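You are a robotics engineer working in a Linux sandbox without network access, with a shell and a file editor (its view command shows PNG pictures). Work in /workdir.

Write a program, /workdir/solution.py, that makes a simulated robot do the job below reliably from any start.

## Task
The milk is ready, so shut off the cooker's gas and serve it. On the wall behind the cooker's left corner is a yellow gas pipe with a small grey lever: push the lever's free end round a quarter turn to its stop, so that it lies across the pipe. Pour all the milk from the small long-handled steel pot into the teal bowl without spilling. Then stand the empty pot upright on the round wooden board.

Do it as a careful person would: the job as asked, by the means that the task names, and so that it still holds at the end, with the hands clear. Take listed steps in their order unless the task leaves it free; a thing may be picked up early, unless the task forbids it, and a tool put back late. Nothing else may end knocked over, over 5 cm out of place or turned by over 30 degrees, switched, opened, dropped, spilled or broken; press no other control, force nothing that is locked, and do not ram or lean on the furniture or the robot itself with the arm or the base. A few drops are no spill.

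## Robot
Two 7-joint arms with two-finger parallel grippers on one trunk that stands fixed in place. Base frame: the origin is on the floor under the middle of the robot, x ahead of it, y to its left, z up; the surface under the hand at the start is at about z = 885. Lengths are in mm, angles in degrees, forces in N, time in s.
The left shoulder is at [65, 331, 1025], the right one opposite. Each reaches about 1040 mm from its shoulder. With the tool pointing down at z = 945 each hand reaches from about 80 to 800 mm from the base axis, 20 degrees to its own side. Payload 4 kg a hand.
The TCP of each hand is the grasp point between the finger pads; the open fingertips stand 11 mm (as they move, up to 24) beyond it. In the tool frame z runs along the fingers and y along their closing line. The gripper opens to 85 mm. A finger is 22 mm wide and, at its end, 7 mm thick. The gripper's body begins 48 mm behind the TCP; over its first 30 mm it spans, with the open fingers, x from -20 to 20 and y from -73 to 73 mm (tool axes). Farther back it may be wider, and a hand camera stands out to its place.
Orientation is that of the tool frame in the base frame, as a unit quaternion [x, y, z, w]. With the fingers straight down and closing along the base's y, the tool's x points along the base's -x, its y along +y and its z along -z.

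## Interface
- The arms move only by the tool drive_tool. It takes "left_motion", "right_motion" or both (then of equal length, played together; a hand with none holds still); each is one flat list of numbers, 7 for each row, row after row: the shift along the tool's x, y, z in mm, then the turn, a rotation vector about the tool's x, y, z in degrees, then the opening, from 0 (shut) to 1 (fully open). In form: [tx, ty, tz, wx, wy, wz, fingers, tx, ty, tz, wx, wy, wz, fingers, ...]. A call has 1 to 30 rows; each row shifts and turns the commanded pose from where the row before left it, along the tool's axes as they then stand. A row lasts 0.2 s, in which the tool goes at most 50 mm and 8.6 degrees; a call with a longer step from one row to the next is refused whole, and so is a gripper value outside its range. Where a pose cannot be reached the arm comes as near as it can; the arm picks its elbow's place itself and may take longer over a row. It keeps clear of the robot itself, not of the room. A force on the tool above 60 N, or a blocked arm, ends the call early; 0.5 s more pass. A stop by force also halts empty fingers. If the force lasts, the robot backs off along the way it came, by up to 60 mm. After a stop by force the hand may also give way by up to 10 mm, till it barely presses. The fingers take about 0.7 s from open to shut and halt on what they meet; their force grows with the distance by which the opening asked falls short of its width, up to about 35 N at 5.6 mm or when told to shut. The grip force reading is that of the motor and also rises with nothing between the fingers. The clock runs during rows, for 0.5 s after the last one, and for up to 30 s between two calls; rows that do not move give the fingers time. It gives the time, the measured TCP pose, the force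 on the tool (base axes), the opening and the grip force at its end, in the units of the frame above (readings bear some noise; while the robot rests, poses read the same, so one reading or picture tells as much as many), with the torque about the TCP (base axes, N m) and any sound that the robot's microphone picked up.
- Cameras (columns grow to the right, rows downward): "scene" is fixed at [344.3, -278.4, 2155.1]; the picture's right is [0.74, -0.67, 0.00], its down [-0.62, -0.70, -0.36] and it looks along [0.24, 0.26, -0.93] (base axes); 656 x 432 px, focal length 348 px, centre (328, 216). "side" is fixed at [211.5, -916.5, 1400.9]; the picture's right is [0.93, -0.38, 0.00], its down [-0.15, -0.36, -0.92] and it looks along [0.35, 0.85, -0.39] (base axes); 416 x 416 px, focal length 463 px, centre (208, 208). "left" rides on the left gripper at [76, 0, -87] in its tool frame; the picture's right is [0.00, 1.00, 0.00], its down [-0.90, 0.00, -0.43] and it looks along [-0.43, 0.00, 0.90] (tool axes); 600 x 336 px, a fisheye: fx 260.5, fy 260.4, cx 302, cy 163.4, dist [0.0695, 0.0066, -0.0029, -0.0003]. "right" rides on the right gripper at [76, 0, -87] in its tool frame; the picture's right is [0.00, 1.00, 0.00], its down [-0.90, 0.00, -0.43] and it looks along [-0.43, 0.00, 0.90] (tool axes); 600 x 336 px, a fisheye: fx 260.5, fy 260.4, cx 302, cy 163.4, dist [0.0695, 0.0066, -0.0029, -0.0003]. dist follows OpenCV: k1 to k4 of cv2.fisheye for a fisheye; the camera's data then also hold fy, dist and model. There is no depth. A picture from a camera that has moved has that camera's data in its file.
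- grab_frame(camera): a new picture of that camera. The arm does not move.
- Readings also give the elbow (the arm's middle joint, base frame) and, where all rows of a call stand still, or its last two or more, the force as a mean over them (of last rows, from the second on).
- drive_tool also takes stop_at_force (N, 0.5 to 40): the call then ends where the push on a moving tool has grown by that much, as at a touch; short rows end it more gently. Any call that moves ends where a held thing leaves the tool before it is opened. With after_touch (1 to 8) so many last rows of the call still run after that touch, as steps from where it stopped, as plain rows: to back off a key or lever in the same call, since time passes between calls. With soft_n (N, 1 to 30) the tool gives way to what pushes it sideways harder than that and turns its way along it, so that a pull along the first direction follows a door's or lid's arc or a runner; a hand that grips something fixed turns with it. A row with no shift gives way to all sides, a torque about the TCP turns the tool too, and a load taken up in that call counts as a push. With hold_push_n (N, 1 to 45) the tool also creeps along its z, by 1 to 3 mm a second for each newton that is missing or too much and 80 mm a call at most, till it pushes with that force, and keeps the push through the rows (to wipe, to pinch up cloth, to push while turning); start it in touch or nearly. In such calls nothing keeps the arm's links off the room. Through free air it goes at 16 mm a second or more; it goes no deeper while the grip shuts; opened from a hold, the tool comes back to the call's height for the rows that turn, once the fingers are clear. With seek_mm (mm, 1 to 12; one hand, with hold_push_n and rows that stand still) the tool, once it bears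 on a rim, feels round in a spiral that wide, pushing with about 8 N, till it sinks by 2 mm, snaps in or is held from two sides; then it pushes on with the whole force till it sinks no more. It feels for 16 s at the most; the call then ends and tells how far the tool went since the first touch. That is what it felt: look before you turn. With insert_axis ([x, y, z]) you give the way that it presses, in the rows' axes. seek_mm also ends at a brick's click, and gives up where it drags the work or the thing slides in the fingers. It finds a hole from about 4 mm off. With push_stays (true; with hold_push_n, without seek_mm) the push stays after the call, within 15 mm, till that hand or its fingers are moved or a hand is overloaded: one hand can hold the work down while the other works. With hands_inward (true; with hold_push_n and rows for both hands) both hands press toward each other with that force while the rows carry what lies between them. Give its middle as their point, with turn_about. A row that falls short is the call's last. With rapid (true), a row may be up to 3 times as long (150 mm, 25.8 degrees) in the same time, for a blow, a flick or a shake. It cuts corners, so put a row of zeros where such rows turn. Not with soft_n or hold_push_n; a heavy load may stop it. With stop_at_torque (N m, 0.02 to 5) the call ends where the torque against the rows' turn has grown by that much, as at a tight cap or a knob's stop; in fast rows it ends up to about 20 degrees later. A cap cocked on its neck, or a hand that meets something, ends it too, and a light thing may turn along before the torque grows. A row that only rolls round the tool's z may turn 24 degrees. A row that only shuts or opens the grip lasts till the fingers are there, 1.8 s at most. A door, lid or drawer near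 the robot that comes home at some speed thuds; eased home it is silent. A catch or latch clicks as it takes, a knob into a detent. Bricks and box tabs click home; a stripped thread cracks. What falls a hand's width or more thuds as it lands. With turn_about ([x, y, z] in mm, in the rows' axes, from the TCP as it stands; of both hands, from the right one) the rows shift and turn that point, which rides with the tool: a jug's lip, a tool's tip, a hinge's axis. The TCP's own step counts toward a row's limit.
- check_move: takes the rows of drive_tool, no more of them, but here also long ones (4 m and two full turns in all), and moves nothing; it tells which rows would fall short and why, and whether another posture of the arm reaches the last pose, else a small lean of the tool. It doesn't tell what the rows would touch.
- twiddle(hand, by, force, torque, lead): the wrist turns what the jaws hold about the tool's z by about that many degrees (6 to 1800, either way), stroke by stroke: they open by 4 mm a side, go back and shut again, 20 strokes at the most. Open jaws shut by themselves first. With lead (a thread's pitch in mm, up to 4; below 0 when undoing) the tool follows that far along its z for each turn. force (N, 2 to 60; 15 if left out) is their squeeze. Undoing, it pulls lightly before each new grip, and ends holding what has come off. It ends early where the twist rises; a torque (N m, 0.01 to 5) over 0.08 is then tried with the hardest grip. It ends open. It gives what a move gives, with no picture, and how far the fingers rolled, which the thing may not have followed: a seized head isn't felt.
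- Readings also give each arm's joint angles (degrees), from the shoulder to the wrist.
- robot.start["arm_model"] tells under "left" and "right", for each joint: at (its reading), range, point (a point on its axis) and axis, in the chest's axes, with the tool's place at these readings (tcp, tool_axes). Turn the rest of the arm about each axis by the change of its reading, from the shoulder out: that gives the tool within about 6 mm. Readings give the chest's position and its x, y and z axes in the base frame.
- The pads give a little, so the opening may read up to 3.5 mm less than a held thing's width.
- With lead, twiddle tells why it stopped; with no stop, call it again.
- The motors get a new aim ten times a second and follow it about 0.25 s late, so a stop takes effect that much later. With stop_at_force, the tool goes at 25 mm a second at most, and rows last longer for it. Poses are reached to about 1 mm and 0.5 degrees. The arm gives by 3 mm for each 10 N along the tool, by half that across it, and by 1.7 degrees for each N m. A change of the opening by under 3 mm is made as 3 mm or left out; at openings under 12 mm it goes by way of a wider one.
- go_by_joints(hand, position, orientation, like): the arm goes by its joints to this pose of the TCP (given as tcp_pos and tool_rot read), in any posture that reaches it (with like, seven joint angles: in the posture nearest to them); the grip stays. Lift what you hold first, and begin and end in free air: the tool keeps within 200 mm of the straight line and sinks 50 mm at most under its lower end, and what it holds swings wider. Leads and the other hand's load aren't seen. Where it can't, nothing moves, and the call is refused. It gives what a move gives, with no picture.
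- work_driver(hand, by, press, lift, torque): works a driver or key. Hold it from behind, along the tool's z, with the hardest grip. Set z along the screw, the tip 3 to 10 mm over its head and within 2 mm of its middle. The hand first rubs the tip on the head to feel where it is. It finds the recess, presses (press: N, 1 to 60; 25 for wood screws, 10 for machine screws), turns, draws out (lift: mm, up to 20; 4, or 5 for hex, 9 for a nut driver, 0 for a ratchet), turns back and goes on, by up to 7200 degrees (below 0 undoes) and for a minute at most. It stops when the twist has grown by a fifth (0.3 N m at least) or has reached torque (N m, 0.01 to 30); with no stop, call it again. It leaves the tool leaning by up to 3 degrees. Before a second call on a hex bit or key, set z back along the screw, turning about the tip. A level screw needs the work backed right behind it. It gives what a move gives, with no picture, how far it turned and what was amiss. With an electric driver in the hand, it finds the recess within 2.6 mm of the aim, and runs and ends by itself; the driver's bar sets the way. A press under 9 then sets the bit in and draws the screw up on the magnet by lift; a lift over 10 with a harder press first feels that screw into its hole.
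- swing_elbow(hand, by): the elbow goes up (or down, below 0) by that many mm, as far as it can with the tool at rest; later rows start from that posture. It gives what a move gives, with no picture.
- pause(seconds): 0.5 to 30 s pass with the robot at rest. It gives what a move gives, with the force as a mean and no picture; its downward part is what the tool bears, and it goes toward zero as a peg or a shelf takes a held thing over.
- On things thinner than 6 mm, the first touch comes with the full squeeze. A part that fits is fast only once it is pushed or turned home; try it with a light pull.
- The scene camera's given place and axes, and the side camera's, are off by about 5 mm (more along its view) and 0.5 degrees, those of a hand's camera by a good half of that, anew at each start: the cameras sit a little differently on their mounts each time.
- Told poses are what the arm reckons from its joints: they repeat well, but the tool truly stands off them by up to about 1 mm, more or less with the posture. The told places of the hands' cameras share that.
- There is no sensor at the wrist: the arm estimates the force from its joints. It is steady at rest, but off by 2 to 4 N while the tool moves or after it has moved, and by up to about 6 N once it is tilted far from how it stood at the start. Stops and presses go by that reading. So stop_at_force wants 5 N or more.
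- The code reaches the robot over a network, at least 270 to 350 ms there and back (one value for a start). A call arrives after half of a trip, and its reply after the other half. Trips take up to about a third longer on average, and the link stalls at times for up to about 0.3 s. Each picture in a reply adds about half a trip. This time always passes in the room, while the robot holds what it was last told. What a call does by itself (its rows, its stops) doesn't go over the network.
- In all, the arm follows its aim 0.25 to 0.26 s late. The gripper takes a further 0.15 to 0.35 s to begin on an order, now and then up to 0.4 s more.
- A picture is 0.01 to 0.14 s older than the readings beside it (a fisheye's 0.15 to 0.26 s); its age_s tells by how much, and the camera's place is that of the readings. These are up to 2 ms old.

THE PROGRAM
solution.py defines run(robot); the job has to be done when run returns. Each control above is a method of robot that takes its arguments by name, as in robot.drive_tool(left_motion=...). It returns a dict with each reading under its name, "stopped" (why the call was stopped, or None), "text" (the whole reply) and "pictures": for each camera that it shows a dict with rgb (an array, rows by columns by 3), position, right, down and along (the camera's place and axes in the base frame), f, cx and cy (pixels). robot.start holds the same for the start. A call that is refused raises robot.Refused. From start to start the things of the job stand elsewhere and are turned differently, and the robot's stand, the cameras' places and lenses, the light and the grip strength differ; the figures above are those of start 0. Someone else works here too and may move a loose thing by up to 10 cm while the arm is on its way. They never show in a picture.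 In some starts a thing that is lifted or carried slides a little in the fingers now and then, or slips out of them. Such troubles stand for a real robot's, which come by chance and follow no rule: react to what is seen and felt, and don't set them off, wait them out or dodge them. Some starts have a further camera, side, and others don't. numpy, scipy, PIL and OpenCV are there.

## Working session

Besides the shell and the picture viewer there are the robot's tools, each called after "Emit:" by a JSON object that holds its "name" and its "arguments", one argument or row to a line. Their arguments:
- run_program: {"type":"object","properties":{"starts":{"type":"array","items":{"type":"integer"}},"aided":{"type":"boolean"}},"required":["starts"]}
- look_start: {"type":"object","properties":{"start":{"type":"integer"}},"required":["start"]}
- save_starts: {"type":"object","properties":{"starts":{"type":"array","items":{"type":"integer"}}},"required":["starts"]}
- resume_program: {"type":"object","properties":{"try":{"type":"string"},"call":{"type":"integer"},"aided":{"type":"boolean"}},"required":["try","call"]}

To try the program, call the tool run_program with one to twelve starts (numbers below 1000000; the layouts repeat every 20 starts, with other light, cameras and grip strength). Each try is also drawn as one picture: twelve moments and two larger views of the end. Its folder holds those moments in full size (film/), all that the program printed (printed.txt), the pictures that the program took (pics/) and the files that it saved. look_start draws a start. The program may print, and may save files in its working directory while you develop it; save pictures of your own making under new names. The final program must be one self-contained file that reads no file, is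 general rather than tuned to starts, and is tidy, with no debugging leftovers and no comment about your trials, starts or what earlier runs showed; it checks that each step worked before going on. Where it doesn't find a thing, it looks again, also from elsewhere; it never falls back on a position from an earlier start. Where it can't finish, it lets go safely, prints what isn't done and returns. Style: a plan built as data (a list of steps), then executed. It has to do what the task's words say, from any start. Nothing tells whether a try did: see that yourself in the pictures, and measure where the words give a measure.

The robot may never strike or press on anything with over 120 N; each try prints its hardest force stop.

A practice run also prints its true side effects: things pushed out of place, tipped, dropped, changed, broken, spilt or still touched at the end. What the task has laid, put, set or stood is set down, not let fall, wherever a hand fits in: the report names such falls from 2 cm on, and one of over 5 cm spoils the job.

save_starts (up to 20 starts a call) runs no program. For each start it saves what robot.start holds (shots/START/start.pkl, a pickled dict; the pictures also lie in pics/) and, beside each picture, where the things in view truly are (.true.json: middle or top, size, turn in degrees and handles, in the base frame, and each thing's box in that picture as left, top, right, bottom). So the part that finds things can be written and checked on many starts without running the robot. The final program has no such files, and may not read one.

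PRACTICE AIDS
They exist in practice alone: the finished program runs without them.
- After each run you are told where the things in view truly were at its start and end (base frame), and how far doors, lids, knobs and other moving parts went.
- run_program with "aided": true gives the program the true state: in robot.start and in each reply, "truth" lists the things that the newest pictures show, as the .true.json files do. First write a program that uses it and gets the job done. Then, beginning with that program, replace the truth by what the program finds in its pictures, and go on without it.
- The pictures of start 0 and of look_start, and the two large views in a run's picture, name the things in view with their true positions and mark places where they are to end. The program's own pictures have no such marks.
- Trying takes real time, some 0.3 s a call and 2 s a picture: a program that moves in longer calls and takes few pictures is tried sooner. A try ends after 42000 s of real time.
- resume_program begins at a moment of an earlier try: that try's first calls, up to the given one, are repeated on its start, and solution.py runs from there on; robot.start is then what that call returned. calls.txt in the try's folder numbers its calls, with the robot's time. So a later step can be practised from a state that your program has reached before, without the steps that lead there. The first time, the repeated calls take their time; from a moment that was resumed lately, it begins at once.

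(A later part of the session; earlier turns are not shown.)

```bash
cd /workdir; cat dev/p4_body.py dev/p5_job.py
```

```text
# ---------------------------------------------------------------- the robot

class Body:
    """Moves the robot, takes its pictures and keeps its latest readings."""

    def __init__(self, robot):
        self.robot, self.readings = robot, robot.start
        self.arms = {side: Arm(robot.start, side) for side in ("left", "right")}
        self.opening = {side: 1.0 for side in self.arms}
        self.mounts = {side: find_camera_mount(View(robot.start["pictures"][side]), self.tool(side)) for side in self.arms}
        self.scene_correction = np.eye(4)

    def call(self, control, **arguments):
        """Use one of the robot's controls; tells why it was stopped, if it was."""
        try:
            self.readings = {**self.readings, **getattr(self.robot, control)(**arguments)}
        except self.robot.Refused as refusal:
            raise Trouble(f"{control} was refused: {refusal}") from None
        return self.readings["stopped"]

    def read(self, side, name):
        return np.array(self.readings[f"{side}_{name}"])

    def joints(self, side):
        return self.read(side, "joint angles")

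    def tool(self, side):
        pose = shift(*self.read(side, "tcp_pos"))
        pose[:3, :3] = Rotation.from_quat(self.read(side, "tool_rot")).as_matrix()
        return pose

    def look(self, camera):
        self.call("grab_frame", camera=camera)
        picture = self.readings["pictures"][camera]
        if camera == "scene":
            return View(picture, self.scene_correction)
        return View(picture, shift(*(place(self.tool(camera), self.mounts[camera]) - picture["position"])))

    def planner(self, side, obstacles, load=()):
        other = "left" if side == "right" else "right"
        centres, radii = self.arms[other].balls(self.joints(other))
        return Planner(self.arms[side], obstacles, (centres[0], radii), load)

    def travel(self, side, posture, obstacles):
        """Take the empty hand to a posture through the joints, planning anew where the arm strays from the way."""
        planner = self.planner(side, obstacles)
        for _ in range(5):
            for corner in planner.route(self.joints(side), posture):
                pose = planner.arm.chain(corner)[2][0]
                if self.call("go_by_joints", hand=side, position=pose[:3, 3].tolist(), like=corner.tolist(),
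                             orientation=Rotation.from_matrix(pose[:3, :3]).as_quat().tolist()):
                    raise Trouble(f"the {side} arm was stopped on its way")
                LOG(self, side, f'leg c{planner.clearance(corner)[0]:.0f}/{planner.clearance(self.joints(side))[0]:.0f}', corner)  #DEV
                if np.abs(self.joints(side) - corner).max() > 12:
                    break
            else:
                self.call("pause", seconds=0.5)
                return
        raise Trouble(f"the {side} arm does not keep to its way")

    def drive(self, side, poses, start=None, **options):
        """Pass through the poses, one a row; tells why the move was stopped, if it was.

        The rows count from the arm's last aim: where the hand lags behind that, give it as the start."""
        poses = [self.tool(side) if start is None else start, *poses]
        rows = [[*place(np.linalg.inv(a), b[:3, 3]), *twist_between(a, b), self.opening[side]] for a, b in zip(poses, poses[1:])]
        stopped = self.call("drive_tool", **{f"{side}_motion": np.ravel(rows).tolist()}, **options)
        LOG(self, side, f'drive{len(rows)}', poses[-1])  #DEV
        return stopped

    def follow(self, side, poses):
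        """Pass through the poses in free air."""
        if self.drive(side, poses):
            raise Trouble(f"the {side} arm was stopped: {self.readings['stopped']}")
        if apart(self.tool(side), poses[-1]) > 12:
            raise Trouble(f"the {side} arm fell short")

    def glide(self, side, goal, step=18.0, swing=4.0):
        """Go straight to a pose, starting and ending gently."""
        start = self.tool(side)
        count = steps_between(start, goal, step, swing) + 1
        calls = -(-count // 30)
        shares = (1 - np.cos(np.linspace(0, np.pi, -(-count // calls) + 1)[1:])) / 2
        for call in range(calls):
            self.follow(side, [blend(start, goal, (call + share) / calls) for share in shares])

    def feel(self, side, goal, force, step):
        """Creep toward a nearby pose; true if a touch ended the move."""
        start = self.tool(side)
        count = min(30, steps_between(start, goal, step, 1.0))
        return bool(self.drive(side, [blend(start, goal, k / count) for k in range(1, count + 1)], stop_at_force=force))

    def press(self, side, direction, force):
        """Push along a direction with a steady force for five seconds."""
        tool = self.tool(side)
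        self.drive(side, [tool] * 25, hold_push_n=force, insert_axis=(direction @ tool[:3, :3]).tolist())

    def back_off(self, side, goal):
        """Leave a push for a nearby pose; the first moves may only take up what the arm has given."""
        for _ in range(5):
            self.drive(side, [blend(self.tool(side), goal, k / 4) for k in (1, 2, 3, 4)])
            if apart(self.tool(side), goal) < 3:
                return
        raise Trouble(f"the {side} hand does not come free")

    def grip(self, side, opening):
        self.opening[side] = opening
        self.drive(side, [self.tool(side)] * 3)


# ---------------------------------------------------------------- poses for the lever and the pot

# The left hand is rolled a little, so that the same corner of its shut fingers bears on the lever up to the stop.
PUSHERS = [pointing(16, 22) @ turn(Z, 18), pointing(22, 28) @ turn(Z, 22)]
FINGER_CORNER = np.array([-13.4, 12.5, 11.5])
VALVE_LOOKOUT = shift(-110, -25, 35)
LEVER_SHUT = 87.5

CARRY_Z = GRATE_Z + 60
HALF_OPEN = 0.45
LOOKOUT_IN_KITCHEN = shift(-170, -290, 1130) @ pointing(0, 60)

# A slow trickle runs down the pot's wall, so the pot is tipped briskly and low. Its lip starts far enough in from
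# the bowl's rim (LIP_INSETS, by tilt) for its foot to be over the bowl too, and draws back as the stream grows.
POUR_TILTS = np.r_[0, 2, 6, 11, np.arange(17, 109, 6.5), 111, 112]
LIP_INSETS = {48: 78.0, 74: 52.0}
RIM_GAP, EMPTY_TILT = 10.0, 104.0

# The hand takes the pot's rim on one side; the milk leaves between the other side and the far handle.
Grasp = namedtuple("Grasp", "hold spout")
USUAL_GRASPS, STEEP_GRASPS = (
    [Grasp(turn(Z, flip + side * 20) @ shift(-4, -side * 50, 57) @ pointing(0, dip), flip + side * 65)
     for flip in (0, 180) for side in (-1, 1) for dip in dips] for dips in ((40, 55), (68, 82)))


def behind_lever(valve, hand, angle, gap=0.0):
    """Tool pose in which the shut fingertips lie a gap behind the lever's free end."""
    touch = place(turn(X, angle), np.array([LEVER_X, LEVER_WIDTH / 2 + gap, LEVER_LENGTH - 10]))
    return valve @ shift(*touch) @ hand @ shift(*-FINGER_CORNER)


def lever_way(valve, angle):
    """The direction in which the lever's free end moves at an angle."""
    return -(valve @ turn(X, angle))[:3, 1]


def tipped(spout, tilt):
    """Pose of the pot that pours along x into a bowl at the origin, as low as clears the bowl's rim."""
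    inset = np.interp(tilt, list(LIP_INSETS), list(LIP_INSETS.values()))
    pot = shift(inset - BOWL_RADIUS, 0, BOWL_TOP) @ turn(Y, tilt) @ shift(-POT_RADIUS, 0, -POT_HEIGHT) @ turn(Z, -spout)
    rises = np.arange(90, 5, -0.5)
    rim = place(np.linalg.inv(pot), ring(BOWL_RADIUS, BOWL_TOP, 90) - rises[:, None, None] * Z)
    gaps = np.min([part.distance(rim).min(1) for part in POT_PARTS], 0)
    return shift(z=rises[np.argmin(np.r_[gaps[:-1] > RIM_GAP, False])]) @ pot


def pour_ways(grasp, tilts):
    """The pot's poses through the tilts, for each of a fan of directions in which it may pour."""
    poses = np.array([tipped(grasp.spout, tilt) for tilt in tilts])
    straight = grasp.spout - 180 * round(grasp.spout / 180)
    return np.array([turn(Z, straight + angle) @ poses for angle in range(-90, 81, 10)])


def standing_ways(height):
    """The pot's poses above and on a spot at the origin, for each way round that it may stand."""
    return np.array([[shift(z=z) @ turn(Z, heading) for z in (CARRY_Z, height)] for heading in range(-180, 180, 15)])


# ---------------------------------------------------------------- the job

class Job:
    """What is known of the things, and the actions of which the plan is made."""

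    def __init__(self, robot):
        self.body = Body(robot)
        self.kitchen = self.valve = self.pusher = self.lever = None
        self.dishes = {BOWL: None, BOARD: None}
        self.pot = self.burner = self.grasp = self.hold = self.tipping = None
        self.poured = False

    # ------------------------------------------------ knowing the room

    def obstacles(self):
        if self.kitchen is None:
            return []
        things = furniture(self.kitchen)
        things += [Post(at, dish.profile[0][0] + 2, dish.profile[0][1]) for dish, at in self.dishes.items() if at is not None]
        return things + [bottles(self.kitchen, self.kitchen[:3, 3] if self.dishes[BOARD] is None else self.dishes[BOARD])]

    def easiest(self, side, ways, extra_cost=0):
        """The index of the way of tool poses that the arm follows best from where it is."""
        load = place(np.linalg.inv(self.hold), POT_HULL) if side == "right" and self.hold is not None else ()
        postures = np.tile(self.body.joints(side), (len(ways), 1))
        cost = self.body.planner(side, self.obstacles(), load).rehearse(postures, ways)[0] + extra_cost
        NOTE('easiest', cost.round())  #DEV
        if not np.isfinite(cost.min()):
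            raise Trouble(f"the {side} arm has no free way on from here")
        return cost.argmin()

    def observe(self, *needed):
        """Look at the bowl, the board and the pot in the hand; gives the hand's view and the scene's."""
        hand, scene = self.body.look("right"), self.body.look("scene")
        if self.hold is not None:
            self.check_hold(hand)
        for dish, expected in self.dishes.items():
            found = find_dish(dish, hand, scene, self.kitchen, expected)
            NOTE(dish.name, found, truth=dish.name)  #DEV
            if found is not None:
                self.dishes[dish] = found
            elif dish in needed:
                raise Trouble(f"the {dish.name} is not to be seen")
        return hand, scene

    def travel_right(self, posture):
        pot = [] if self.pot is None else [Post(self.pot[:3, 3], 60, self.pot[2, 3] + 70)]
        self.body.travel("right", posture, self.obstacles() + pot)

    def held_pot(self):
        return self.body.tool("right") @ np.linalg.inv(self.hold)

    def fingers_empty(self):
        return self.body.read("right", "grip_width") < 1.5

    def check_hold(self, view, must_see=True):
        """Make sure that the pot is in the fingers, and take in how it has slid."""
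        if self.fingers_empty():
            raise Trouble("the pot is not in the fingers")
        hold = find_hold(view, self.body.tool("right"), self.hold)
        if hold is None and must_see:
            raise Trouble("the pot is not seen in the fingers")
        self.hold = self.hold if hold is None else hold
        NOTE('held', place(self.held_pot(), 32.5 * Z), 'tilt', tilt_of(self.held_pot()).round(), 'slid', twist_between(self.grasp.hold, self.hold), 'sunk', (self.hold - self.grasp.hold)[2, 3].round(), truth='pot')  #DEV

    def find_cooker(self):
        in_scene = find_kitchen(self.body.look("scene"), height_doubt=8)
        guess = None if in_scene is None else upright(in_scene, 0)
        by_hand = find_kitchen(self.body.look("right"), guess)
        self.kitchen = guess if by_hand is None else by_hand
        if self.kitchen is None:
            raise Trouble("the cooker is not to be seen")
        if in_scene is not None:
            self.body.scene_correction = self.kitchen @ np.linalg.inv(in_scene)
        NOTE('kitchen', self.kitchen[:3, 3], heading_of(self.kitchen).round(1), by_hand is not None)  #DEV

    # ------------------------------------------------ the gas valve

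    def face_valve(self):
        if self.pusher is not None:
            return
        valve, options = self.kitchen @ VALVE_IN_KITCHEN, []
        planner = self.body.planner("left", self.obstacles())
        for hand in PUSHERS:
            way = [valve @ VALVE_LOOKOUT @ hand, behind_lever(valve, hand, 0, 11) @ shift(z=-35),
                   *[behind_lever(valve, hand, angle) for angle in (0, 30, 60, 90)], valve @ VALVE_LOOKOUT @ hand]
            options += [(cost, first, hand) for cost, first, _ in planner.entries(way, self.body.joints("left"))]
        if not options:
            raise Trouble("the valve is out of reach")
        _, posture, hand = min(options, key=lambda option: option[0])
        self.body.travel("left", posture, self.obstacles())
        self.pusher = hand

    def read_lever(self):
        view = self.body.look("left")
        valve = find_valve(view, self.kitchen @ VALVE_IN_KITCHEN)
        lever = None if valve is None else find_lever(view, valve)
        if lever is None:
            raise Trouble("the valve's lever is not to be seen")
        self.valve, self.lever = valve, lever
        NOTE('valve', valve[:3, 3], lever, truth='valve')  #DEV

    def lever_felt(self):
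        """The lever's angle, judged by where the fingers that push it are."""
        angles = np.arange(-10.0, 101.0)
        arc = np.array([behind_lever(self.valve, self.pusher, angle) for angle in angles])
        return angles[apart(arc, self.body.tool("left")).argmin()]

    def reach_lever(self):
        ready = behind_lever(self.valve, self.pusher, self.lever, 11)
        self.body.opening["left"] = 0.0
        self.body.glide("left", ready @ shift(z=-45))
        if self.body.feel("left", ready, 9, 4):
            raise Trouble("the fingers met something on their way behind the lever")
        return ready

    def leave_lever(self):
        NOTE('felt', self.lever_felt())  #DEV
        self.body.back_off("left", behind_lever(self.valve, self.pusher, self.lever_felt(), 12))
        self.draw_back()
        self.read_lever()

    def draw_back(self):
        self.body.glide("left", self.valve @ VALVE_LOOKOUT @ self.pusher)
        self.body.grip("left", 1.0)

    def swing_lever(self):
        """Push in short strokes. The arm gives, mostly across the tool, so its aim has to lead the fingers."""
        aim, fingers = self.reach_lever(), self.pusher[:3, 2]
        for _ in range(16):
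            angle, last = self.lever_felt(), aim
            onward = lever_way(self.valve, angle + 10)
            give = onward - 0.75 * fingers * (fingers @ onward)
            lag = max(0, (last - self.body.tool("left"))[:3, 3] @ onward / (give @ onward))
            aim = shift(*give * lag) @ behind_lever(self.valve, self.pusher, angle + 10)
            if self.body.drive("left", [blend(last, aim, k / 3) for k in (1, 2, 3)], start=last) or angle > 85:
                break
        self.leave_lever()

    def seat_lever(self):
        """Press home a lever that was too stiff for the strokes."""
        if self.lever < LEVER_SHUT:
            self.reach_lever()
            self.body.press("left", lever_way(self.valve, np.clip(65, self.lever + 3, self.lever + 20)), 45)
            self.leave_lever()

    def check_lever(self):
        if self.lever < LEVER_SHUT:
            raise Trouble(f"the lever stands at {self.lever:.0f} of 90 degrees")

    # ------------------------------------------------ taking the pot

    def locate_pot(self):
        """Search the cooker, the board and the counter, with a leaning toward where the pot last was."""
        views, cooker = self.observe(BOWL, BOARD), self.kitchen @ shift(z=GRATE_Z)
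        places = [(cooker, 238), (shift(*self.dishes[BOARD]) @ shift(z=BOARD_TOP), 70),
                  (self.kitchen @ shift(-20, -500, COUNTER_Z), 238)]
        pot, score = max((find_pot(views, *where) for where in places),
                         key=lambda found: found[1] - 2e-4 * apart(found[0], cooker if self.pot is None else self.pot))
        NOTE('pot', pot[:3, 3], heading_of(pot).round(), score.round(2), 'tilt', tilt_of(pot).round(), truth='pot')  #DEV
        if score < 0.2:
            raise Trouble("the pot is not to be seen")
        self.pot = pot

    def confirm_pot(self, tolerance):
        """Look at the standing pot from close by: it has to be about where it was thought to be."""
        expected = self.pot
        pot, score = find_pot([self.body.look("right")], expected, 70)
        NOTE('pot close', pot[:3, 3], heading_of(pot).round(), score.round(2), 'tilt', tilt_of(pot).round(), truth='pot')  #DEV
        if score < 0.28:
            raise Trouble("the pot is not to be seen from close by")
        self.pot = pot
        if np.linalg.norm(place(pot, POT_HULL) - place(expected, POT_HULL), axis=1).max() > tolerance:
            raise Trouble("the pot is not where it was")

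    def grasp_options(self, grasps):
        """For the grasps with which the arm can do the rest: the cost, the posture to start from and the grasp."""
        body, options = self.body, []
        for grasp in grasps:
            tool = self.pot @ grasp.hold
            way = [tool @ shift(z=-110), tool, upright(self.pot, CARRY_Z) @ grasp.hold]
            points_back = tool[0, 2] < -0.3
            entries = [] if points_back else body.planner("right", self.obstacles()).entries(way, body.joints("right"))
            if not entries:
                continue
            cost, first, last = map(np.array, zip(*entries))
            ways = (shift(*self.dishes[BOARD]) @ standing_ways(BOARD_TOP) if self.poured
                    else shift(*self.dishes[BOWL]) @ pour_ways(grasp, (0, 40, 80, 115, 60, 0))) @ grasp.hold
            loaded = body.planner("right", self.obstacles(), place(np.linalg.inv(grasp.hold), POT_HULL))
            onward = loaded.rehearse(np.repeat(last, len(ways), 0), np.tile(ways, (len(last), 1, 1, 1)))[0]
            cost += onward.reshape(len(last), -1).min(1)
            NOTE('grasp', grasp.spout, np.degrees(np.arcsin(-grasp.hold[2, 2])).round(), cost.min().round(), first[cost.argmin()].round())  #DEV
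            options += [option for option in zip(cost, first, [grasp] * len(cost)) if np.isfinite(option[0])]
        return options

    def choose_grasp(self):
        options = self.grasp_options(USUAL_GRASPS) or self.grasp_options(STEEP_GRASPS)
        if not options:
            raise Trouble("the pot is out of reach")
        return min(options, key=lambda option: option[0])[1:]

    def take_pot(self):
        if self.hold is not None:
            return
        body = self.body
        self.locate_pot()
        posture, self.grasp = self.choose_grasp()
        self.travel_right(posture)
        self.confirm_pot(50)
        body.opening["right"] = HALF_OPEN
        body.glide("right", self.pot @ self.grasp.hold @ shift(z=-110))
        body.glide("right", self.pot @ self.grasp.hold @ shift(z=-50))
        self.confirm_pot(15)
        if self.burner is None:
            self.burner = self.pot
        if body.feel("right", self.pot @ self.grasp.hold, 8, 4):
            raise Trouble("the fingers met something on their way over the rim")
        body.grip("right", 0.0)
        self.hold = self.grasp.hold
        self.check_hold(body.look("right"))
        body.glide("right", upright(self.pot, CARRY_Z) @ self.grasp.hold, 10)

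    def hover(self, dish, choose_pose):
        """Bring the pot to a pose over a dish, which is chosen anew if the dish was moved or the pot slid."""
        self.observe()
        for _ in range(4):
            over = choose_pose(self.dishes[dish])
            self.body.glide("right", shift(*self.dishes[dish]) @ over @ self.hold, 15, 3)
            self.observe(dish)
            wanted = shift(*self.dishes[dish]) @ over
            if apart(wanted, self.held_pot()) < 12 and tilt_of(self.held_pot()) < 8:
                return wanted
        raise Trouble(f"the pot does not come to rest over the {dish.name}")

    # ------------------------------------------------ pouring

    def choose_pour(self, bowl):
        ways = pour_ways(self.grasp, POUR_TILTS)
        self.tipping = ways[self.easiest("right", shift(*bowl) @ ways[:, [0, 8, 14, -1, 10, 0]] @ self.hold)]
        return shift(z=12) @ self.tipping[0]

    def carry_to_bowl(self):
        self.hover(BOWL, self.choose_pour)

    def pour(self):
        body, poses = self.body, shift(*self.dishes[BOWL]) @ self.tipping
        body.glide("right", poses[0] @ self.hold, 6, 2)
        body.follow("right", poses[1:] @ self.hold)
        self.check_hold(body.look("right"), must_see=False)
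        if tilt_of(self.held_pot()) < EMPTY_TILT + 3:
            body.glide("right", poses[-1] @ self.hold)
            self.check_hold(body.look("right"), must_see=False)
        steepest = tilt_of(self.held_pot())
        body.call("pause", seconds=2)
        body.glide("right", shift(z=8) @ poses[-1] @ self.hold)
        body.follow("right", shift(z=8) @ poses[-2::-1] @ self.hold)
        if steepest < EMPTY_TILT:
            raise Trouble(f"the pot was tipped by only {steepest:.0f} degrees")

    def check_bowl(self):
        _, scene = self.observe()
        if shows_milk(scene, self.dishes[BOWL]) is False:
            raise Trouble("there is no milk in the bowl")
        self.poured = True

    # ------------------------------------------------ standing the pot on the board

    def choose_stand(self, board):
        ways = standing_ways(BOARD_TOP)
        return ways[self.easiest("right", shift(*board) @ ways @ self.hold), 0]

    def carry_to_board(self):
        self.pot = upright(self.hover(BOARD, self.choose_stand), BOARD_TOP)

    def set_down(self):
        """Lower the pot to where it is to stand, feel it touch, let go and draw back."""
        body = self.body
        body.glide("right", shift(z=30) @ self.pot @ self.hold, 10, 3)
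        self.check_hold(body.look("right"), must_see=False)
        body.glide("right", shift(z=14) @ self.pot @ self.hold, 6, 2)
        for _ in range(3):
            touched = body.feel("right", shift(z=-12) @ self.pot @ self.hold, 6, 1.5)
            self.check_hold(body.look("right"), must_see=False)
            if touched and self.held_pot()[2, 3] < self.pot[2, 3] + 6:
                break
        if not touched:
            raise Trouble("nothing bears the pot")
        self.let_go()

    def let_go(self):
        self.hold = None
        self.body.grip("right", HALF_OPEN)
        self.body.glide("right", self.body.tool("right") @ shift(z=-110))
        self.body.grip("right", 1.0)

    def check_pot(self):
        self.confirm_pot(50)
        self.observe(BOARD)
        off = np.linalg.norm((self.pot[:3, 3] - self.dishes[BOARD])[:2])
        if off > BOARD_RADIUS - POT_RADIUS or tilt_of(self.pot) > 8:
            raise Trouble(f"the pot stands {off:.0f} mm off the board's middle and leans by {tilt_of(self.pot):.0f} degrees")

    # ------------------------------------------------ after a trouble

    def step_aside(self, side, tool, reach):
        """Go to a pose and from there a random way aside, to see things from elsewhere."""
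        ways = [[tool, shift(*offset) @ tool] for offset in RANDOM.permutation(ring(reach, 0, 12))[:5]]
        for pose in ways[self.easiest(side, ways)]:
            self.body.glide(side, pose, 12, 3)

    def free_left(self):
        if self.body.opening["left"] < 1:
            self.draw_back()
        elif self.pusher is not None and self.lever is None:
            self.step_aside("left", self.body.tool("left"), 30)

    def free_right(self):
        """Draw back fingers that hold nothing."""
        if self.hold is not None and self.fingers_empty():
            self.pot, self.hold = self.held_pot(), None
        if self.hold is None and self.body.opening["right"] < 1:
            self.let_go()

    def look_elsewhere(self):
        body = self.body
        if self.hold is not None:
            self.step_aside("right", upright(self.held_pot(), CARRY_Z + 20) @ self.hold, 90)
        elif self.kitchen is None:
            self.step_aside("right", body.tool("right"), 90)
        else:
            lookout = shift(*RANDOM.choice(ring(70, 0, 12))) @ self.kitchen @ LOOKOUT_IN_KITCHEN
            entries = body.planner("right", self.obstacles()).entries([lookout], body.joints("right"))
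            if entries:
                self.travel_right(entries[0][1])
            body.grip("right", 1.0)

    def put_back(self):
        """Stand a pot that is still held where it was first taken, turned the same way if the arm can."""
        if self.hold is not None:
            ways = shift(*self.burner[:2, 3]) @ standing_ways(self.burner[2, 3])
            turned = np.linalg.norm(twist_between(self.burner, ways[:, 1]), axis=1)
            above, self.pot = ways[self.easiest("right", ways @ self.hold, 20 * turned)]
            self.body.glide("right", above @ self.hold, 15, 3)
            self.set_down()


# ---------------------------------------------------------------- the plan

# A step whose actions fail is tried again after each of its remedies.
Step = namedtuple("Step", "aim actions remedies")
LOOK_AGAIN = [Job.free_right, Job.look_elsewhere]
TAKE_AFRESH = [Job.free_right, Job.put_back, Job.free_right, Job.look_elsewhere]
GIVE_UP = [Job.free_left, Job.free_right, Job.put_back, Job.put_back, Job.free_right]
PLAN = [
    Step("find the cooker", [Job.find_cooker], [LOOK_AGAIN] * 5),
    Step("shut the gas valve", [Job.face_valve, Job.read_lever, Job.swing_lever, Job.seat_lever, Job.check_lever],
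         [[Job.free_left]] * 5),
    Step("pour the milk into the bowl", [Job.take_pot, Job.carry_to_bowl, Job.pour, Job.check_bowl],
         [LOOK_AGAIN, TAKE_AFRESH] * 4),
    Step("stand the pot on the board", [Job.take_pot, Job.carry_to_board, Job.set_down, Job.check_pot],
         [LOOK_AGAIN, LOOK_AGAIN, TAKE_AFRESH] * 3),
]


def attempt(job, actions):
    """Do the actions in turn; true if all of them worked."""
    try:
        for action in actions:
            NOTE('>>', action.__name__)  #DEV
            action(job)
    except Trouble as trouble:
        print(f"  trouble: {trouble}")
        NOTE('TROUBLE', trouble)  #DEV
        return False
    return True


def run(robot):
    job = Job(robot)
    for number, step in enumerate(PLAN):
        for remedy in [*step.remedies, GIVE_UP]:
            if attempt(job, step.actions):
                print(f"done: {step.aim}")
                break
            for action in remedy:
                attempt(job, [action])
        else:
            print("not done: " + "; ".join(left.aim for left in PLAN[number:]))
            return
```

```bash
cd /workdir; cat dev/room_probe.py | head -40; cat dev/t_lean.py; ls runs; ls runs/029_start52 runs/029_start52/film; tail -30 runs/029_start52/calls.txt
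```

```text
from common import *
S=[load(n) for n in range(20)]
def T(obs,room=True):
    o=[]
    for n,c,u,v in obs:
        p=S[n]['pictures'][c]; o.append((p['position']-(offset(n) if room else 0),rays(p,[u,v])[0]))
    X,e=tri(o); return X.round(0),e
def box_edges(lo,hi,R=np.eye(3),o=np.zeros(3)):
    c=np.array([[x,y,z] for x in (lo[0],hi[0]) for y in (lo[1],hi[1]) for z in (lo[2],hi[2])],float)@R.T+o
    return [(c[i],c[j]) for i in range(8) for j in range(i) if bin(i^j).count('1')==1]
def draw(p,edges,im,s,col):
    for a,b in edges:
        uv=project(p,np.linspace(a,b,60))*s+(s-1)/2
        for u,v in zip(uv[:-1],uv[1:]):
            if np.isfinite(u).all() and np.isfinite(v).all() and np.abs(u).max()<5000 and np.abs(v).max()<5000: cv2.line(im,tuple(u.round().astype(int)),tuple(v.round().astype(int)),col,1)
if __name__=='__main__':
    print('led',T([(0,'scene',79.2,380.4),(13,'scene',68,153),(4,'scene',41,244)],False))
    print('pole base',hit(S[0]['pictures']['scene'],[199,367],740))
    print('table',hit(S[0]['pictures']['scene'],[[177,241],[127,279]],740))
    print('head top',hit(S[13]['pictures']['scene'],[[37,86],[100,94],[3,165],[60,185]],1500))
    print('door bottom edge', hit(S[3]['pictures']['left'],[[274,62]],0)-offset(3), hit(S[16]['pictures']['left'],[[263,57]],0)-offset(16))
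    print('other door', hit(S[3]['pictures']['left'],[[408,181]],0)-offset(3))
    print('wood chair', T([(1,'left',442,35),(8,'left',448,61),(16,'left',445,50)]))
    ims=[]
    for n,c,box in [(13,'scene',(0,0,300,216)),(4,'scene',(0,0,300,216)),(3,'scene',(356,216,656,432)),(6,'scene',(356,216,656,432))]:
        x0,y0,x1,y1=box; im=up(S[n]['pictures'][c]['rgb'][y0:y1,x0:x1],2.5)
        for u in range((x0//50+1)*50,x1,50): cv2.putText(im,'|'+str(u),(int((u-x0)*2.5)-2,14),0,0.45,(255,255,0),1)
        for v in range((y0//50+1)*50,y1,50): cv2.putText(im,'_'+str(v),(0,int((v-y0)*2.5)),0,0.45,(255,255,0),1)
        ims.append(im)
    save('a.png',grid(ims,2))
from common import *
exec(''.join(open('/workdir/dev/'+f).read() for f in 'p1_geometry.py p2_arms.py'.split()))
import re,glob
np.set_printoptions(suppress=True,precision=0,linewidth=200)
s=load(0); arm=Arm(s,'right'); L=Arm(s,'left')
rows=[]
for f in sorted(glob.glob('/workdir/runs/02[3-9]_*/log.txt')+glob.glob('/workdir/runs/03*/log.txt')):
    t=open(f).read(); m=re.search(r'kitchen \[([^\]]*)\]',t); K=shift(*np.array(m[1].split(),float)) if m else shift(570,45)
    if '>> pour' not in t: continue
    part=t.split('>> pour')[1].split('>>')[0]
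    Q=np.array([q.split() for q in re.findall(r' r drive\d+ p\[[^\]]*\] q\[([^\]]*)\]',part)],float)
    q=Q[-2]; c,r=arm.balls(q); c=c[0]; things=furniture(K)+TRUNK
    G=np.array([b.distance(c)-r for b in things])[:,:11]; i,j=np.unravel_index(G.argmin(),G.shape)
    pts=arm.chain(q)[0][0]
    print(f.split('/')[-2],q.astype(int),'elbow',pts[3],'wrist',pts[5],'least gap',G.min().round(),'thing',i,'ball',j,'LEANT' if 'leant' in part else '')
002_start0
003_start7
004_start0
005_start0
006_start2
007_start4
008_start0
008_start13
008_start16
009_start13
009_start21
009_start22
009_start23
009_start24
009_start25
009_start26
009_start27
011_start23
012_start21
013_start21
014_start21
015_start21
016_start21
017_start21
018_start22
018_start23
018_start27
018_start37
019_start37
020_start33
020_start37
021_start13
021_start37
022_start13
022_start37
023_start40
023_start41
023_start44
023_start46
023_start47
023_start51
023_start56
023_start57
024_start44
025_start42
025_start43
025_start45
025_start48
025_start49
025_start50
026_start49
026_start52
026_start53
026_start54
026_start55
026_start58
026_start59
027_start52
027_start53
027_start60
027_start61
027_start62
027_start63
029_start52
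runs/029_start52:
calls.txt
film
film.png
log.txt
looks.pkl
pics
printed.txt
solution.py

runs/029_start52/film:
00_0s.png
01_18s.png
02_38s.png
03_55s.png
04_93s.png
05_111s.png
06_135s.png
07_153s.png
08_201s.png
09_224s.png
10_239s.png
11_259s.png
87 201.6 s grab_frame
88 202.1 s grab_frame
89 207.9 s drive_tool
90 212.1 s drive_tool
91 212.4 s grab_frame
92 213.0 s grab_frame
93 215.7 s drive_tool
94 220.7 s drive_tool
95 221.1 s grab_frame
96 224.5 s pause
97 225.7 s drive_tool
98 230.5 s drive_tool
99 230.8 s grab_frame
100 231.3 s grab_frame
101 232.8 s grab_frame
102 233.4 s grab_frame
103 238.6 s drive_tool
104 238.9 s grab_frame
105 239.5 s grab_frame
106 242.5 s drive_tool
107 242.8 s grab_frame
108 244.9 s drive_tool
109 248.7 s drive_tool
110 249.0 s grab_frame
111 251.5 s drive_tool
112 254.0 s drive_tool
113 256.0 s drive_tool
114 256.3 s grab_frame
115 257.9 s grab_frame
116 258.4 s grab_frame
```

```bash
cd /workdir; grep -n -i -B8 -A12 "leant" runs/029_start52/log.txt | cut -c1-260; cat runs/029_start52/printed.txt | tail -5; cd dev; python3 t_lean.py; cat common.py | head -80
```

```text
55-SCORE board 1.75 
56-board [ 532.3 -370.2    0. ] 
57->> pour 
58-  216 r drive4 p[ 388. -265. 1031.] q[  62    4   30  112   26   68 -104] dp[ 0.1 -0.1 -0.1] F[ 0.6  0.  -5.2] w5.2 
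59-  221 r drive20 p[ 362. -362. 1050.] q[  66 -100   83  133   12   39  -65] dp[-0.5 -0.2 -0.8] F[ 0.4  3.  -4.3] w5.2 
60-  look right 9 
61-SCORE hold 0.35 
62-held [ 346.  -308.2 1027.2] tilt 110.0 slid [  0.7 -11.9   1.3] sunk 12.0 
63:  226 r drive2 p[ 364. -364. 1058.] q[  67 -101   82  131   11   41  -64] dp[-0.5 -1.2 -1.2] F[ 0.6  2.3 -4.5] w5.2 the right upper arm leant on something, up to 39 N hardest press of base, trunk or arm so far: 39 N 
64:  230 r drive20 p[ 390. -263. 1042.] q[  67    2   37  110   23   68 -100] dp[-0.2  2.4  2.7] F[-0.4 -0.2 -3.6] w4.8 the right upper arm leant on something, up to 39 N hardest press of base, trunk or arm so far: 39 N 
65->> check_bowl 
66-  look right 10 
67-  look scene 11 
68-SCORE hold 0.42 
69-held [ 353.2 -290.6 1004.2] tilt 1.0 slid [  1.2 -13.   -0.1] sunk 13.0 
70-SCORE bowl 0.79 
71-bowl [ 338.4 -338.5    0. ] 
72-SCORE board 1.57 
73-board [ 531.9 -371.7    0. ] 
74-SCORE milk 0.0 0.4 
75->> take_pot 
76->> carry_to_board 
done: pour the milk into the bowl
done: stand the pot on the board
023_start40 [-63  33   4 133 -73  94  28] elbow [ 159. -537. 1377.] wrist [ 185. -609. 1073.] least gap 141.0 thing 1 ball 10 
023_start41 [ 64 -77  92 131 -16  36 -37] elbow [-109. -702. 1126.] wrist [ 193. -626. 1077.] least gap 144.0 thing 1 ball 10 
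023_start44 [-70  34  14 131 -76  99  26] elbow [ 136. -554. 1373.] wrist [ 114. -644. 1072.] least gap 151.0 thing 1 ball 10 
023_start46 [-67  41  -6 114 -67  96  17] elbow [ 163. -586. 1343.] wrist [ 247. -692. 1059.] least gap 127.0 thing 1 ball 10 
023_start47 [ 54 -76  92 138 -23  33 -28] elbow [-170. -666. 1133.] wrist [ 134. -607. 1075.] least gap 146.0 thing 1 ball 10 
023_start51 [-104   83  -93  135 -107    0   52] elbow [ -53. -732. 1082.] wrist [ 216. -569. 1073.] least gap 132.0 thing 1 ball 10 
023_start56 [-88  89 -96  69   6  72 -55] elbow [  62. -751. 1038.] wrist [ 357. -853. 1078.] least gap 138.0 thing 1 ball 10 
023_start57 [-65  36  -6 127 -83  87  24] elbow [ 159. -556. 1366.] wrist [ 227. -624. 1066.] least gap 140.0 thing 1 ball 10 
025_start42 [-110   94 -102  122 -128  -18   74] elbow [ -96. -720. 1002.] wrist [ 203. -657. 1075.] least gap 161.0 thing 1 ball 10 
025_start43 [ 92 -66 107 109 -23  68 -27] elbow [  87. -711. 1201.] wrist [ 371. -641. 1086.] least gap 66.0 thing 6 ball 10 
025_start45 [ 77 -73 100 126 -26  45 -23] elbow [ -18. -723. 1154.] wrist [ 265. -618. 1064.] least gap 123.0 thing 1 ball 10 
025_start48 [-85  48 -39 109 -59  74   4] elbow [  80. -639. 1309.] wrist [ 278. -698. 1072.] least gap 147.0 thing 1 ball 10 
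025_start50 [ 63 -82  93 126 -12  45 -38] elbow [-118. -706. 1090.] wrist [ 191. -659. 1057.] least gap 126.0 thing 1 ball 10 
026_start49 [37 59 54 75 32 82 30] elbow [ 355. -118. 1237.] wrist [ 632. -212. 1121.] least gap 146.0 thing 2 ball 10 
026_start53 [ 60 -88  97 133 -12  52 -28] elbow [-139. -700. 1046.] wrist [ 166. -630. 1017.] least gap 80.0 thing 1 ball 10 
026_start54 [ 76 -74  98 130 -24  44 -28] elbow [ -25. -724. 1147.] wrist [ 252. -601. 1065.] least gap 116.0 thing 1 ball 10 
026_start55 [-84  34 -21 140 -81  77  31] elbow [  78. -563. 1375.] wrist [ 159. -575. 1071.] least gap 187.0 thing 1 ball 10 
026_start58 [ 49 -76  93 130 -16  45 -35] elbow [-198. -645. 1133.] wrist [ 112. -656. 1078.] least gap 159.0 thing 1 ball 10 
026_start59 [ 56 -72  96 126 -17  53 -33] elbow [-153. -667. 1161.] wrist [ 152. -668. 1085.] least gap 147.0 thing 1 ball 10 
027_start52 [ 67 -65 107 135 -38  47  -8] elbow [ -76. -684. 1208.] wrist [ 191. -605. 1061.] least gap 130.0 thing 1 ball 10 
027_start53 [ 60 -82  88 135  -8  48 -46] elbow [-138. -696. 1090.] wrist [ 165. -615. 1073.] least gap 132.0 thing 1 ball 10 
027_start60 [-68  32  -6 130 -72  88  21] elbow [ 138. -538. 1382.] wrist [ 203. -615. 1084.] least gap 147.0 thing 1 ball 10 
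027_start61 [ 64 -78  91 131 -14  36 -40] elbow [-109. -704. 1118.] wrist [ 193. -626. 1078.] least gap 145.0 thing 1 ball 10 
027_start62 [-113   61  -81  134 -120   19   52] elbow [ -93. -662. 1234.] wrist [ 183. -587. 1103.] least gap 195.0 thing 1 ball 10 
027_start63 [-63  38 -10 125 -64  92  24] elbow [ 172. -563. 1357.] wrist [ 258. -618. 1060.] least gap 122.0 thing 1 ball 10 
029_start52 [  67 -101   82  131   11   41  -64] elbow [ -92. -716.  951.] wrist [ 200. -628. 1029.] least gap 98.0 thing 1 ball 10 LEANT
import pickle, json, glob, numpy as np, cv2
def load(n):
    return pickle.load(open(f'/workdir/shots/{n}/start.pkl','rb'))
def truth(n):
    d={}
    for f in glob.glob(f'/workdir/shots/{n}/pics/*.true.json'):
        for t in json.load(open(f))['things']:
            d.setdefault(t['name'],t)
    return d
def save(name,rgb):
    cv2.imwrite('/workdir/out/'+name,cv2.cvtColor(np.ascontiguousarray(rgb),cv2.COLOR_RGB2BGR))
def grid(ims,cols):
    h=max(i.shape[0] for i in ims); w=max(i.shape[1] for i in ims)
    rows=(len(ims)+cols-1)//cols
    G=np.zeros((rows*h,cols*w,3),np.uint8)
    for k,i in enumerate(ims):
        G[k//cols*h:k//cols*h+i.shape[0],k%cols*w:k%cols*w+i.shape[1]]=i
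    return G
def up(im,s): return cv2.resize(im,None,fx=s,fy=s,interpolation=cv2.INTER_CUBIC)
def label(im,t):
    im=np.ascontiguousarray(im).copy(); cv2.putText(im,str(t),(4,16),0,0.55,(255,255,0),2); return im
def cam_axes(p): return np.array([p['right'],p['down'],p['along']],float)
def project(p,P):
    P=np.atleast_2d(np.asarray(P,float)); c=(P-np.asarray(p['position']))@cam_axes(p).T
    if p.get('model')=='fisheye':
        r=np.hypot(c[:,0],c[:,1]); th=np.arctan2(r,c[:,2]); k=p['dist']; t2=th*th
        d=th*(1+t2*(k[0]+t2*(k[1]+t2*(k[2]+t2*k[3])))); s=d/np.maximum(r,1e-9)
        uv=np.c_[p['cx']+p['f']*c[:,0]*s,p['cy']+p['fy']*c[:,1]*s]; uv[th>1.45]=np.nan; return uv
    z=np.where(c[:,2]>1,c[:,2],np.nan)
    return np.c_[p['cx']+p['f']*c[:,0]/z,p['cy']+p['f']*c[:,1]/z]
def rays(p,uv):
    uv=np.atleast_2d(np.asarray(uv,float)); x=(uv[:,0]-p['cx'])/p['f']; y=(uv[:,1]-p['cy'])/p.get('fy',p['f'])
    if p.get('model')=='fisheye':
        d=np.hypot(x,y); th=d.copy(); k=p['dist']
        for _ in range(12):
            t2=th*th; th=d/(1+t2*(k[0]+t2*(k[1]+t2*(k[2]+t2*k[3]))))
        s=np.sin(th)/np.maximum(d,1e-9); c=np.c_[x*s,y*s,np.cos(th)]
    else: c=np.c_[x,y,np.ones(len(x))]
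    r=c@cam_axes(p); return r/np.linalg.norm(r,axis=1,keepdims=True)
def hit(p,uv,val,ax=2):
    r=rays(p,uv); o=np.asarray(p['position']); return o+r*((val-o[ax])/r[:,ax])[:,None]
def tri(obs):
    A=np.zeros((3,3));b=np.zeros(3)
    for o,r in obs:
        M=np.eye(3)-np.outer(r,r);A+=M;b+=M@o
    X=np.linalg.solve(A,b)
    return X,[round(float(np.linalg.norm(np.cross(X-o,r))),1) for o,r in obs]
def offset(n): 
    return np.array(truth(n)['cooker gas valve']['pivot'])-np.array([846,510,1020.])
def ortho(p,x0,x1,y0,y1,z,res=1.0):
    xs=np.arange(x1,x0,-res); ys=np.arange(y1,y0,-res)
    X,Y=np.meshgrid(xs,ys,indexing='ij')
    uv=np.nan_to_num(project(p,np.c_[X.ravel(),Y.ravel(),np.full(X.size,z)]),nan=-9).reshape(*X.shape,2).astype(np.float32)
    return cv2.remap(p['rgb'],uv[...,0],uv[...,1],cv2.INTER_CUBIC)
def loadpic(path):
    p=json.load(open(path.replace('.png','.json'))); p={k:(np.array(v) if isinstance(v,list) else v) for k,v in p.items()}
    p['rgb']=cv2.cvtColor(cv2.imread(path),cv2.COLOR_BGR2RGB); return p
def data(run): return pickle.load(open(glob.glob(f'/workdir/runs/{run}*/data.pkl')[0],'rb'))
```

```bash
cd /workdir/dev; cat exp.sh resume.sh build.sh devlog.py; cat p3_vision.py
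```

```text
#!/bin/bash
# exp.sh 'python settings'
cd /workdir/dev; ./build.sh final >/dev/null; cat e8.py >> ../solution.py; printf 'OPT={}\n%s\n' "$1" >> ../solution.py
#!/bin/bash
# resume.sh START 'python lines that set up job' FIRST_STEP
cd /workdir/dev; ./build.sh dev >/dev/null
python3 - "$1" "$2" "$3" >> ../solution.py <<'P'
import sys,pickle,numpy as np,textwrap
G={}; exec(''.join(open(f).read() for f in 'p1_geometry.py p2_arms.py p3_vision.py p3b_finders.py p4_body.py'.split()),G); G['NOTE']=lambda *a:None
s=pickle.load(open(f'/workdir/shots/{sys.argv[1]}/start.pkl','rb'))
b=G['Body'](type('R',(),{'start':s}))
keep={k:s[k] for k in ('arm_model','chest position','chest axes','right_joint angles')}
print(f'''
_S={keep!r}
def _binit(self, robot):
    self.robot, self.readings = robot, robot.start
    self.arms = {{side: Arm(_S, side) for side in ("left", "right")}}
    self.opening = dict(left=1., right=1.); self.scene_correction = np.eye(4)
    self.mounts = {{k: np.array(v) for k, v in { {k:v.tolist() for k,v in b.mounts.items()} }.items()}}
Body.__init__ = _binit
_jinit = Job.__init__
def _j(job, robot):
    _jinit(job, robot)
{textwrap.indent(sys.argv[2],'    ')}
Job.__init__ = _j
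PLAN[:] = PLAN[{sys.argv[3]}:-1]
''')
P
#!/bin/bash
# build.sh dev|final [outfile]
cd /workdir/dev; out=${2:-../solution.py}
P="p1_geometry.py p2_arms.py p3_vision.py p3b_finders.py p4_body.py p5_job.py"
if [ "$1" = dev ]; then cat $P devlog.py > $out; else cat $P | grep -v '#DEV' > $out; fi
python3 -c "import ast;ast.parse(open('$out').read())"; wc -l $out


_F = open('log.txt', 'w'); _T = {}; _DATA = []
np.set_printoptions(suppress=True, linewidth=200, precision=1)
def NOTE(*a, truth=None):
    t = ''
    if truth and _T:
        t = [v for k, v in _T.items() if truth in k]
        t = 'TRUE ' + str({k: t[0][k] for k in ('centre', 'pivot', 'now', 'tilt', 'yaw') if k in t[0]}) if t else ''
    print(*a, t, file=_F, flush=True)
def LOG(body, side, what, target=None):
    r = body.readings
    extra = [l for l in r['text'].split('\n') if l and not l.startswith(('time_s', 'left_', 'right_', 'chest ')) and 'joints allow' not in l]
    d = f"dq{np.abs(body.joints(side) - target).max():.0f}" if target.ndim == 1 else f"dp{(body.tool(side) - target)[:3, 3].round(1)}"
    NOTE(f"  {r['time_s']:.0f} {side[0]} {what} p{body.read(side,'tcp_pos').round()} q{body.joints(side).round().astype(int)} {d} F{body.read(side,'contact_force')} w{r[side+'_grip_width']}", *extra)
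_look = Body.look
def _devlook(self, camera):
    v = _look(self, camera)
    _T.update({t['name']: t for t in self.readings.get('truth') or []})
    _DATA.append(dict(cam=camera, time=self.readings['time_s'], rgb=v.rgb.astype(np.uint8), view={k: getattr(v, k) for k in ('position', 'axes', 'focus', 'centre', 'bend')}, truth=dict(_T), tool={s: self.tool(s) for s in self.arms}))
    NOTE('  look', camera, len(_DATA) - 1)
    return v
Body.look = _devlook
_run = run
def run(robot):
    import pickle
    try:
        _run(robot)
    finally:
        pickle.dump(_DATA, open('looks.pkl', 'wb'))

def _away(job):
    try: job.body.travel('right', np.array(job.body.robot.start['right_joint angles']), job.obstacles() + [Post(job.pot[:3, 3], 90, 990)]); job.body.call('pause', seconds=15)
    except Trouble as t: print('epilogue', t)
PLAN.append(Step('epilogue', [_away], [[]]))
# ---------------------------------------------------------------- seeing

class View:
    """A picture together with the camera that took it."""

    def __init__(self, picture, correction=np.eye(4)):
        self.rgb = np.asarray(picture["rgb"], np.float32)
        self.position = place(correction, picture["position"])
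        self.axes = np.array([picture["right"], picture["down"], picture["along"]]) @ correction[:3, :3].T
        self.focus = np.array([picture["f"], picture.get("fy", picture["f"])])
        self.centre = np.array([picture["cx"], picture["cy"]])
        self.bend = picture["dist"] if picture.get("model") == "fisheye" else None
        self.fields = {}

    def project(self, points):
        local = (points - self.position) @ self.axes.T
        if self.bend is None:
            return self.centre + self.focus * local[..., :2] / np.maximum(local[..., 2:], 1)
        aside = np.linalg.norm(local[..., :2], axis=-1, keepdims=True) + 1e-9
        angle = np.minimum(np.arctan2(aside, local[..., 2:]), 2)
        return self.centre + self.focus * local[..., :2] / aside * angle * np.polyval([*self.bend[::-1], 1], angle ** 2)

    def pixel_size(self, point):
        return np.linalg.norm(point - self.position) / self.focus[0]

    def line_field(self, blur, pale):
        """How clearly, and along which doubled angle, a line or edge runs at each pixel."""
        if (blur, pale) not in self.fields:
            shade = cv2.GaussianBlur(np.log(self.rgb + 25), (0, 0), 0.6)
            dx, dy = (cv2.Sobel(shade, -1, *order) / 8 for order in ((1, 0), (0, 1)))
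            field = np.dstack([(dy * dy - dx * dx).mean(2), (-2 * dx * dy).mean(2)])
            field /= np.linalg.norm(field, axis=2, keepdims=True) + 0.04 ** 2
            if pale:
                grey = self.rgb.mean(2)
                field[ndimage.binary_dilation(grey < 0.18 * np.percentile(grey, 80), iterations=2)] = 0
            self.fields[blur, pale] = cv2.GaussianBlur(field, (0, 0), blur)
        return self.fields[blur, pale]

    def on_lines(self, poses, lines, blur, pale=False):
        """For each pose, how well the model's strokes lie on lines of the picture (0 to 1).

        For a pale thing, the edges of black things such as grates and fingers don't count."""
        first, second = (self.project(place(poses, lines[:, end])) for end in (0, 1))
        along, found = second - first, sample(self.line_field(blur, pale), (first + second) / 2)
        x, y = along[..., 0], along[..., 1]
        return np.nan_to_num((found[..., 0] * (x * x - y * y) + found[..., 1] * 2 * x * y) / (x * x + y * y + 1e-9)).mean(-1)

    def in_colour(self, poses, hull, colour, reach):
        """For each pose, the share of the model's outline that bounds a patch of its colour."""
        pixels, outward = self.project(place(poses, hull)), ring(1, 0, 36)[:, :2]
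        outline = np.take_along_axis(pixels, (pixels @ outward.T).argmax(1)[..., None], 1)
        if (colour, reach) not in self.fields:
            self.fields[colour, reach] = cv2.GaussianBlur(colour(self.rgb), (0, 0), reach * 0.7)
        inside, outside = (sample(self.fields[colour, reach], outline + side * reach * outward) for side in (-1, 1))
        return (2 * np.nan_to_num(inside - outside) - 0.6).clip(0, 1).mean(-1)


def sample(image, pixels):
    return cv2.remap(image, np.clip(pixels, -9, 9999).astype(np.float32), None, cv2.INTER_LINEAR, borderValue=(np.nan,) * 4)


def strokes(*paths, step=5.0):
    """Short pieces of the lines that join the points of each path."""
    pieces = []
    for path in paths:
        for a, b in zip(path, path[1:]):
            points = np.linspace(a, b, int(np.ceil(np.linalg.norm(np.subtract(b, a)) / step)) + 1)
            pieces += zip(points, points[1:])
    return np.array(pieces)


def circle(radius, z, count=90):
    points = ring(radius, z, count)
    return [*points, points[0]]


def mirrored(model, *axes):
    for axis in axes:
        model = np.concatenate([model, model * (1 - 2 * axis)])
    return model


def nudges(amounts):
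    """Poses from rows of three shifts and three turns."""
    poses = np.tile(np.eye(4), (len(amounts), 1, 1))
    poses[:, :3, 3], poses[:, :3, :3] = amounts[:, :3], Rotation.from_rotvec(amounts[:, 3:], degrees=True).as_matrix()
    return poses


def refine(score, guess, spread, count=150, rounds=6):
    """The pose near a guess that scores best, and its score, by sampling ever closer round the best samples."""
    random, amounts = np.random.default_rng(0), np.zeros((1, 6))
    fresh = random.normal(size=(3 * count, 6)) * spread
    for _ in range(rounds):
        amounts = np.vstack([amounts[:3], fresh])
        scores = score(guess @ nudges(amounts))
        amounts = amounts[np.argsort(-scores)[:count // 10]]
        fresh = amounts[:8].mean(0) + random.normal(size=(count, len(amounts))) @ (amounts - amounts.mean(0)) * (1.5 / len(amounts)) ** 0.5
    return guess @ nudges(amounts[:1])[0], scores.max()


def sweep(score, frame, x=0, y=0, z=0, heading=0):
    """The pose that scores best on a grid in a frame."""
    x, y, z, heading = (axis.ravel() for axis in np.meshgrid(x, y, z, heading))
    poses = frame @ nudges(np.column_stack([x, y, z, 0 * x, 0 * x, heading]))
    return poses[np.concatenate([score(poses[k:k + 2000]) for k in range(0, len(poses), 2000)]).argmax()]
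```

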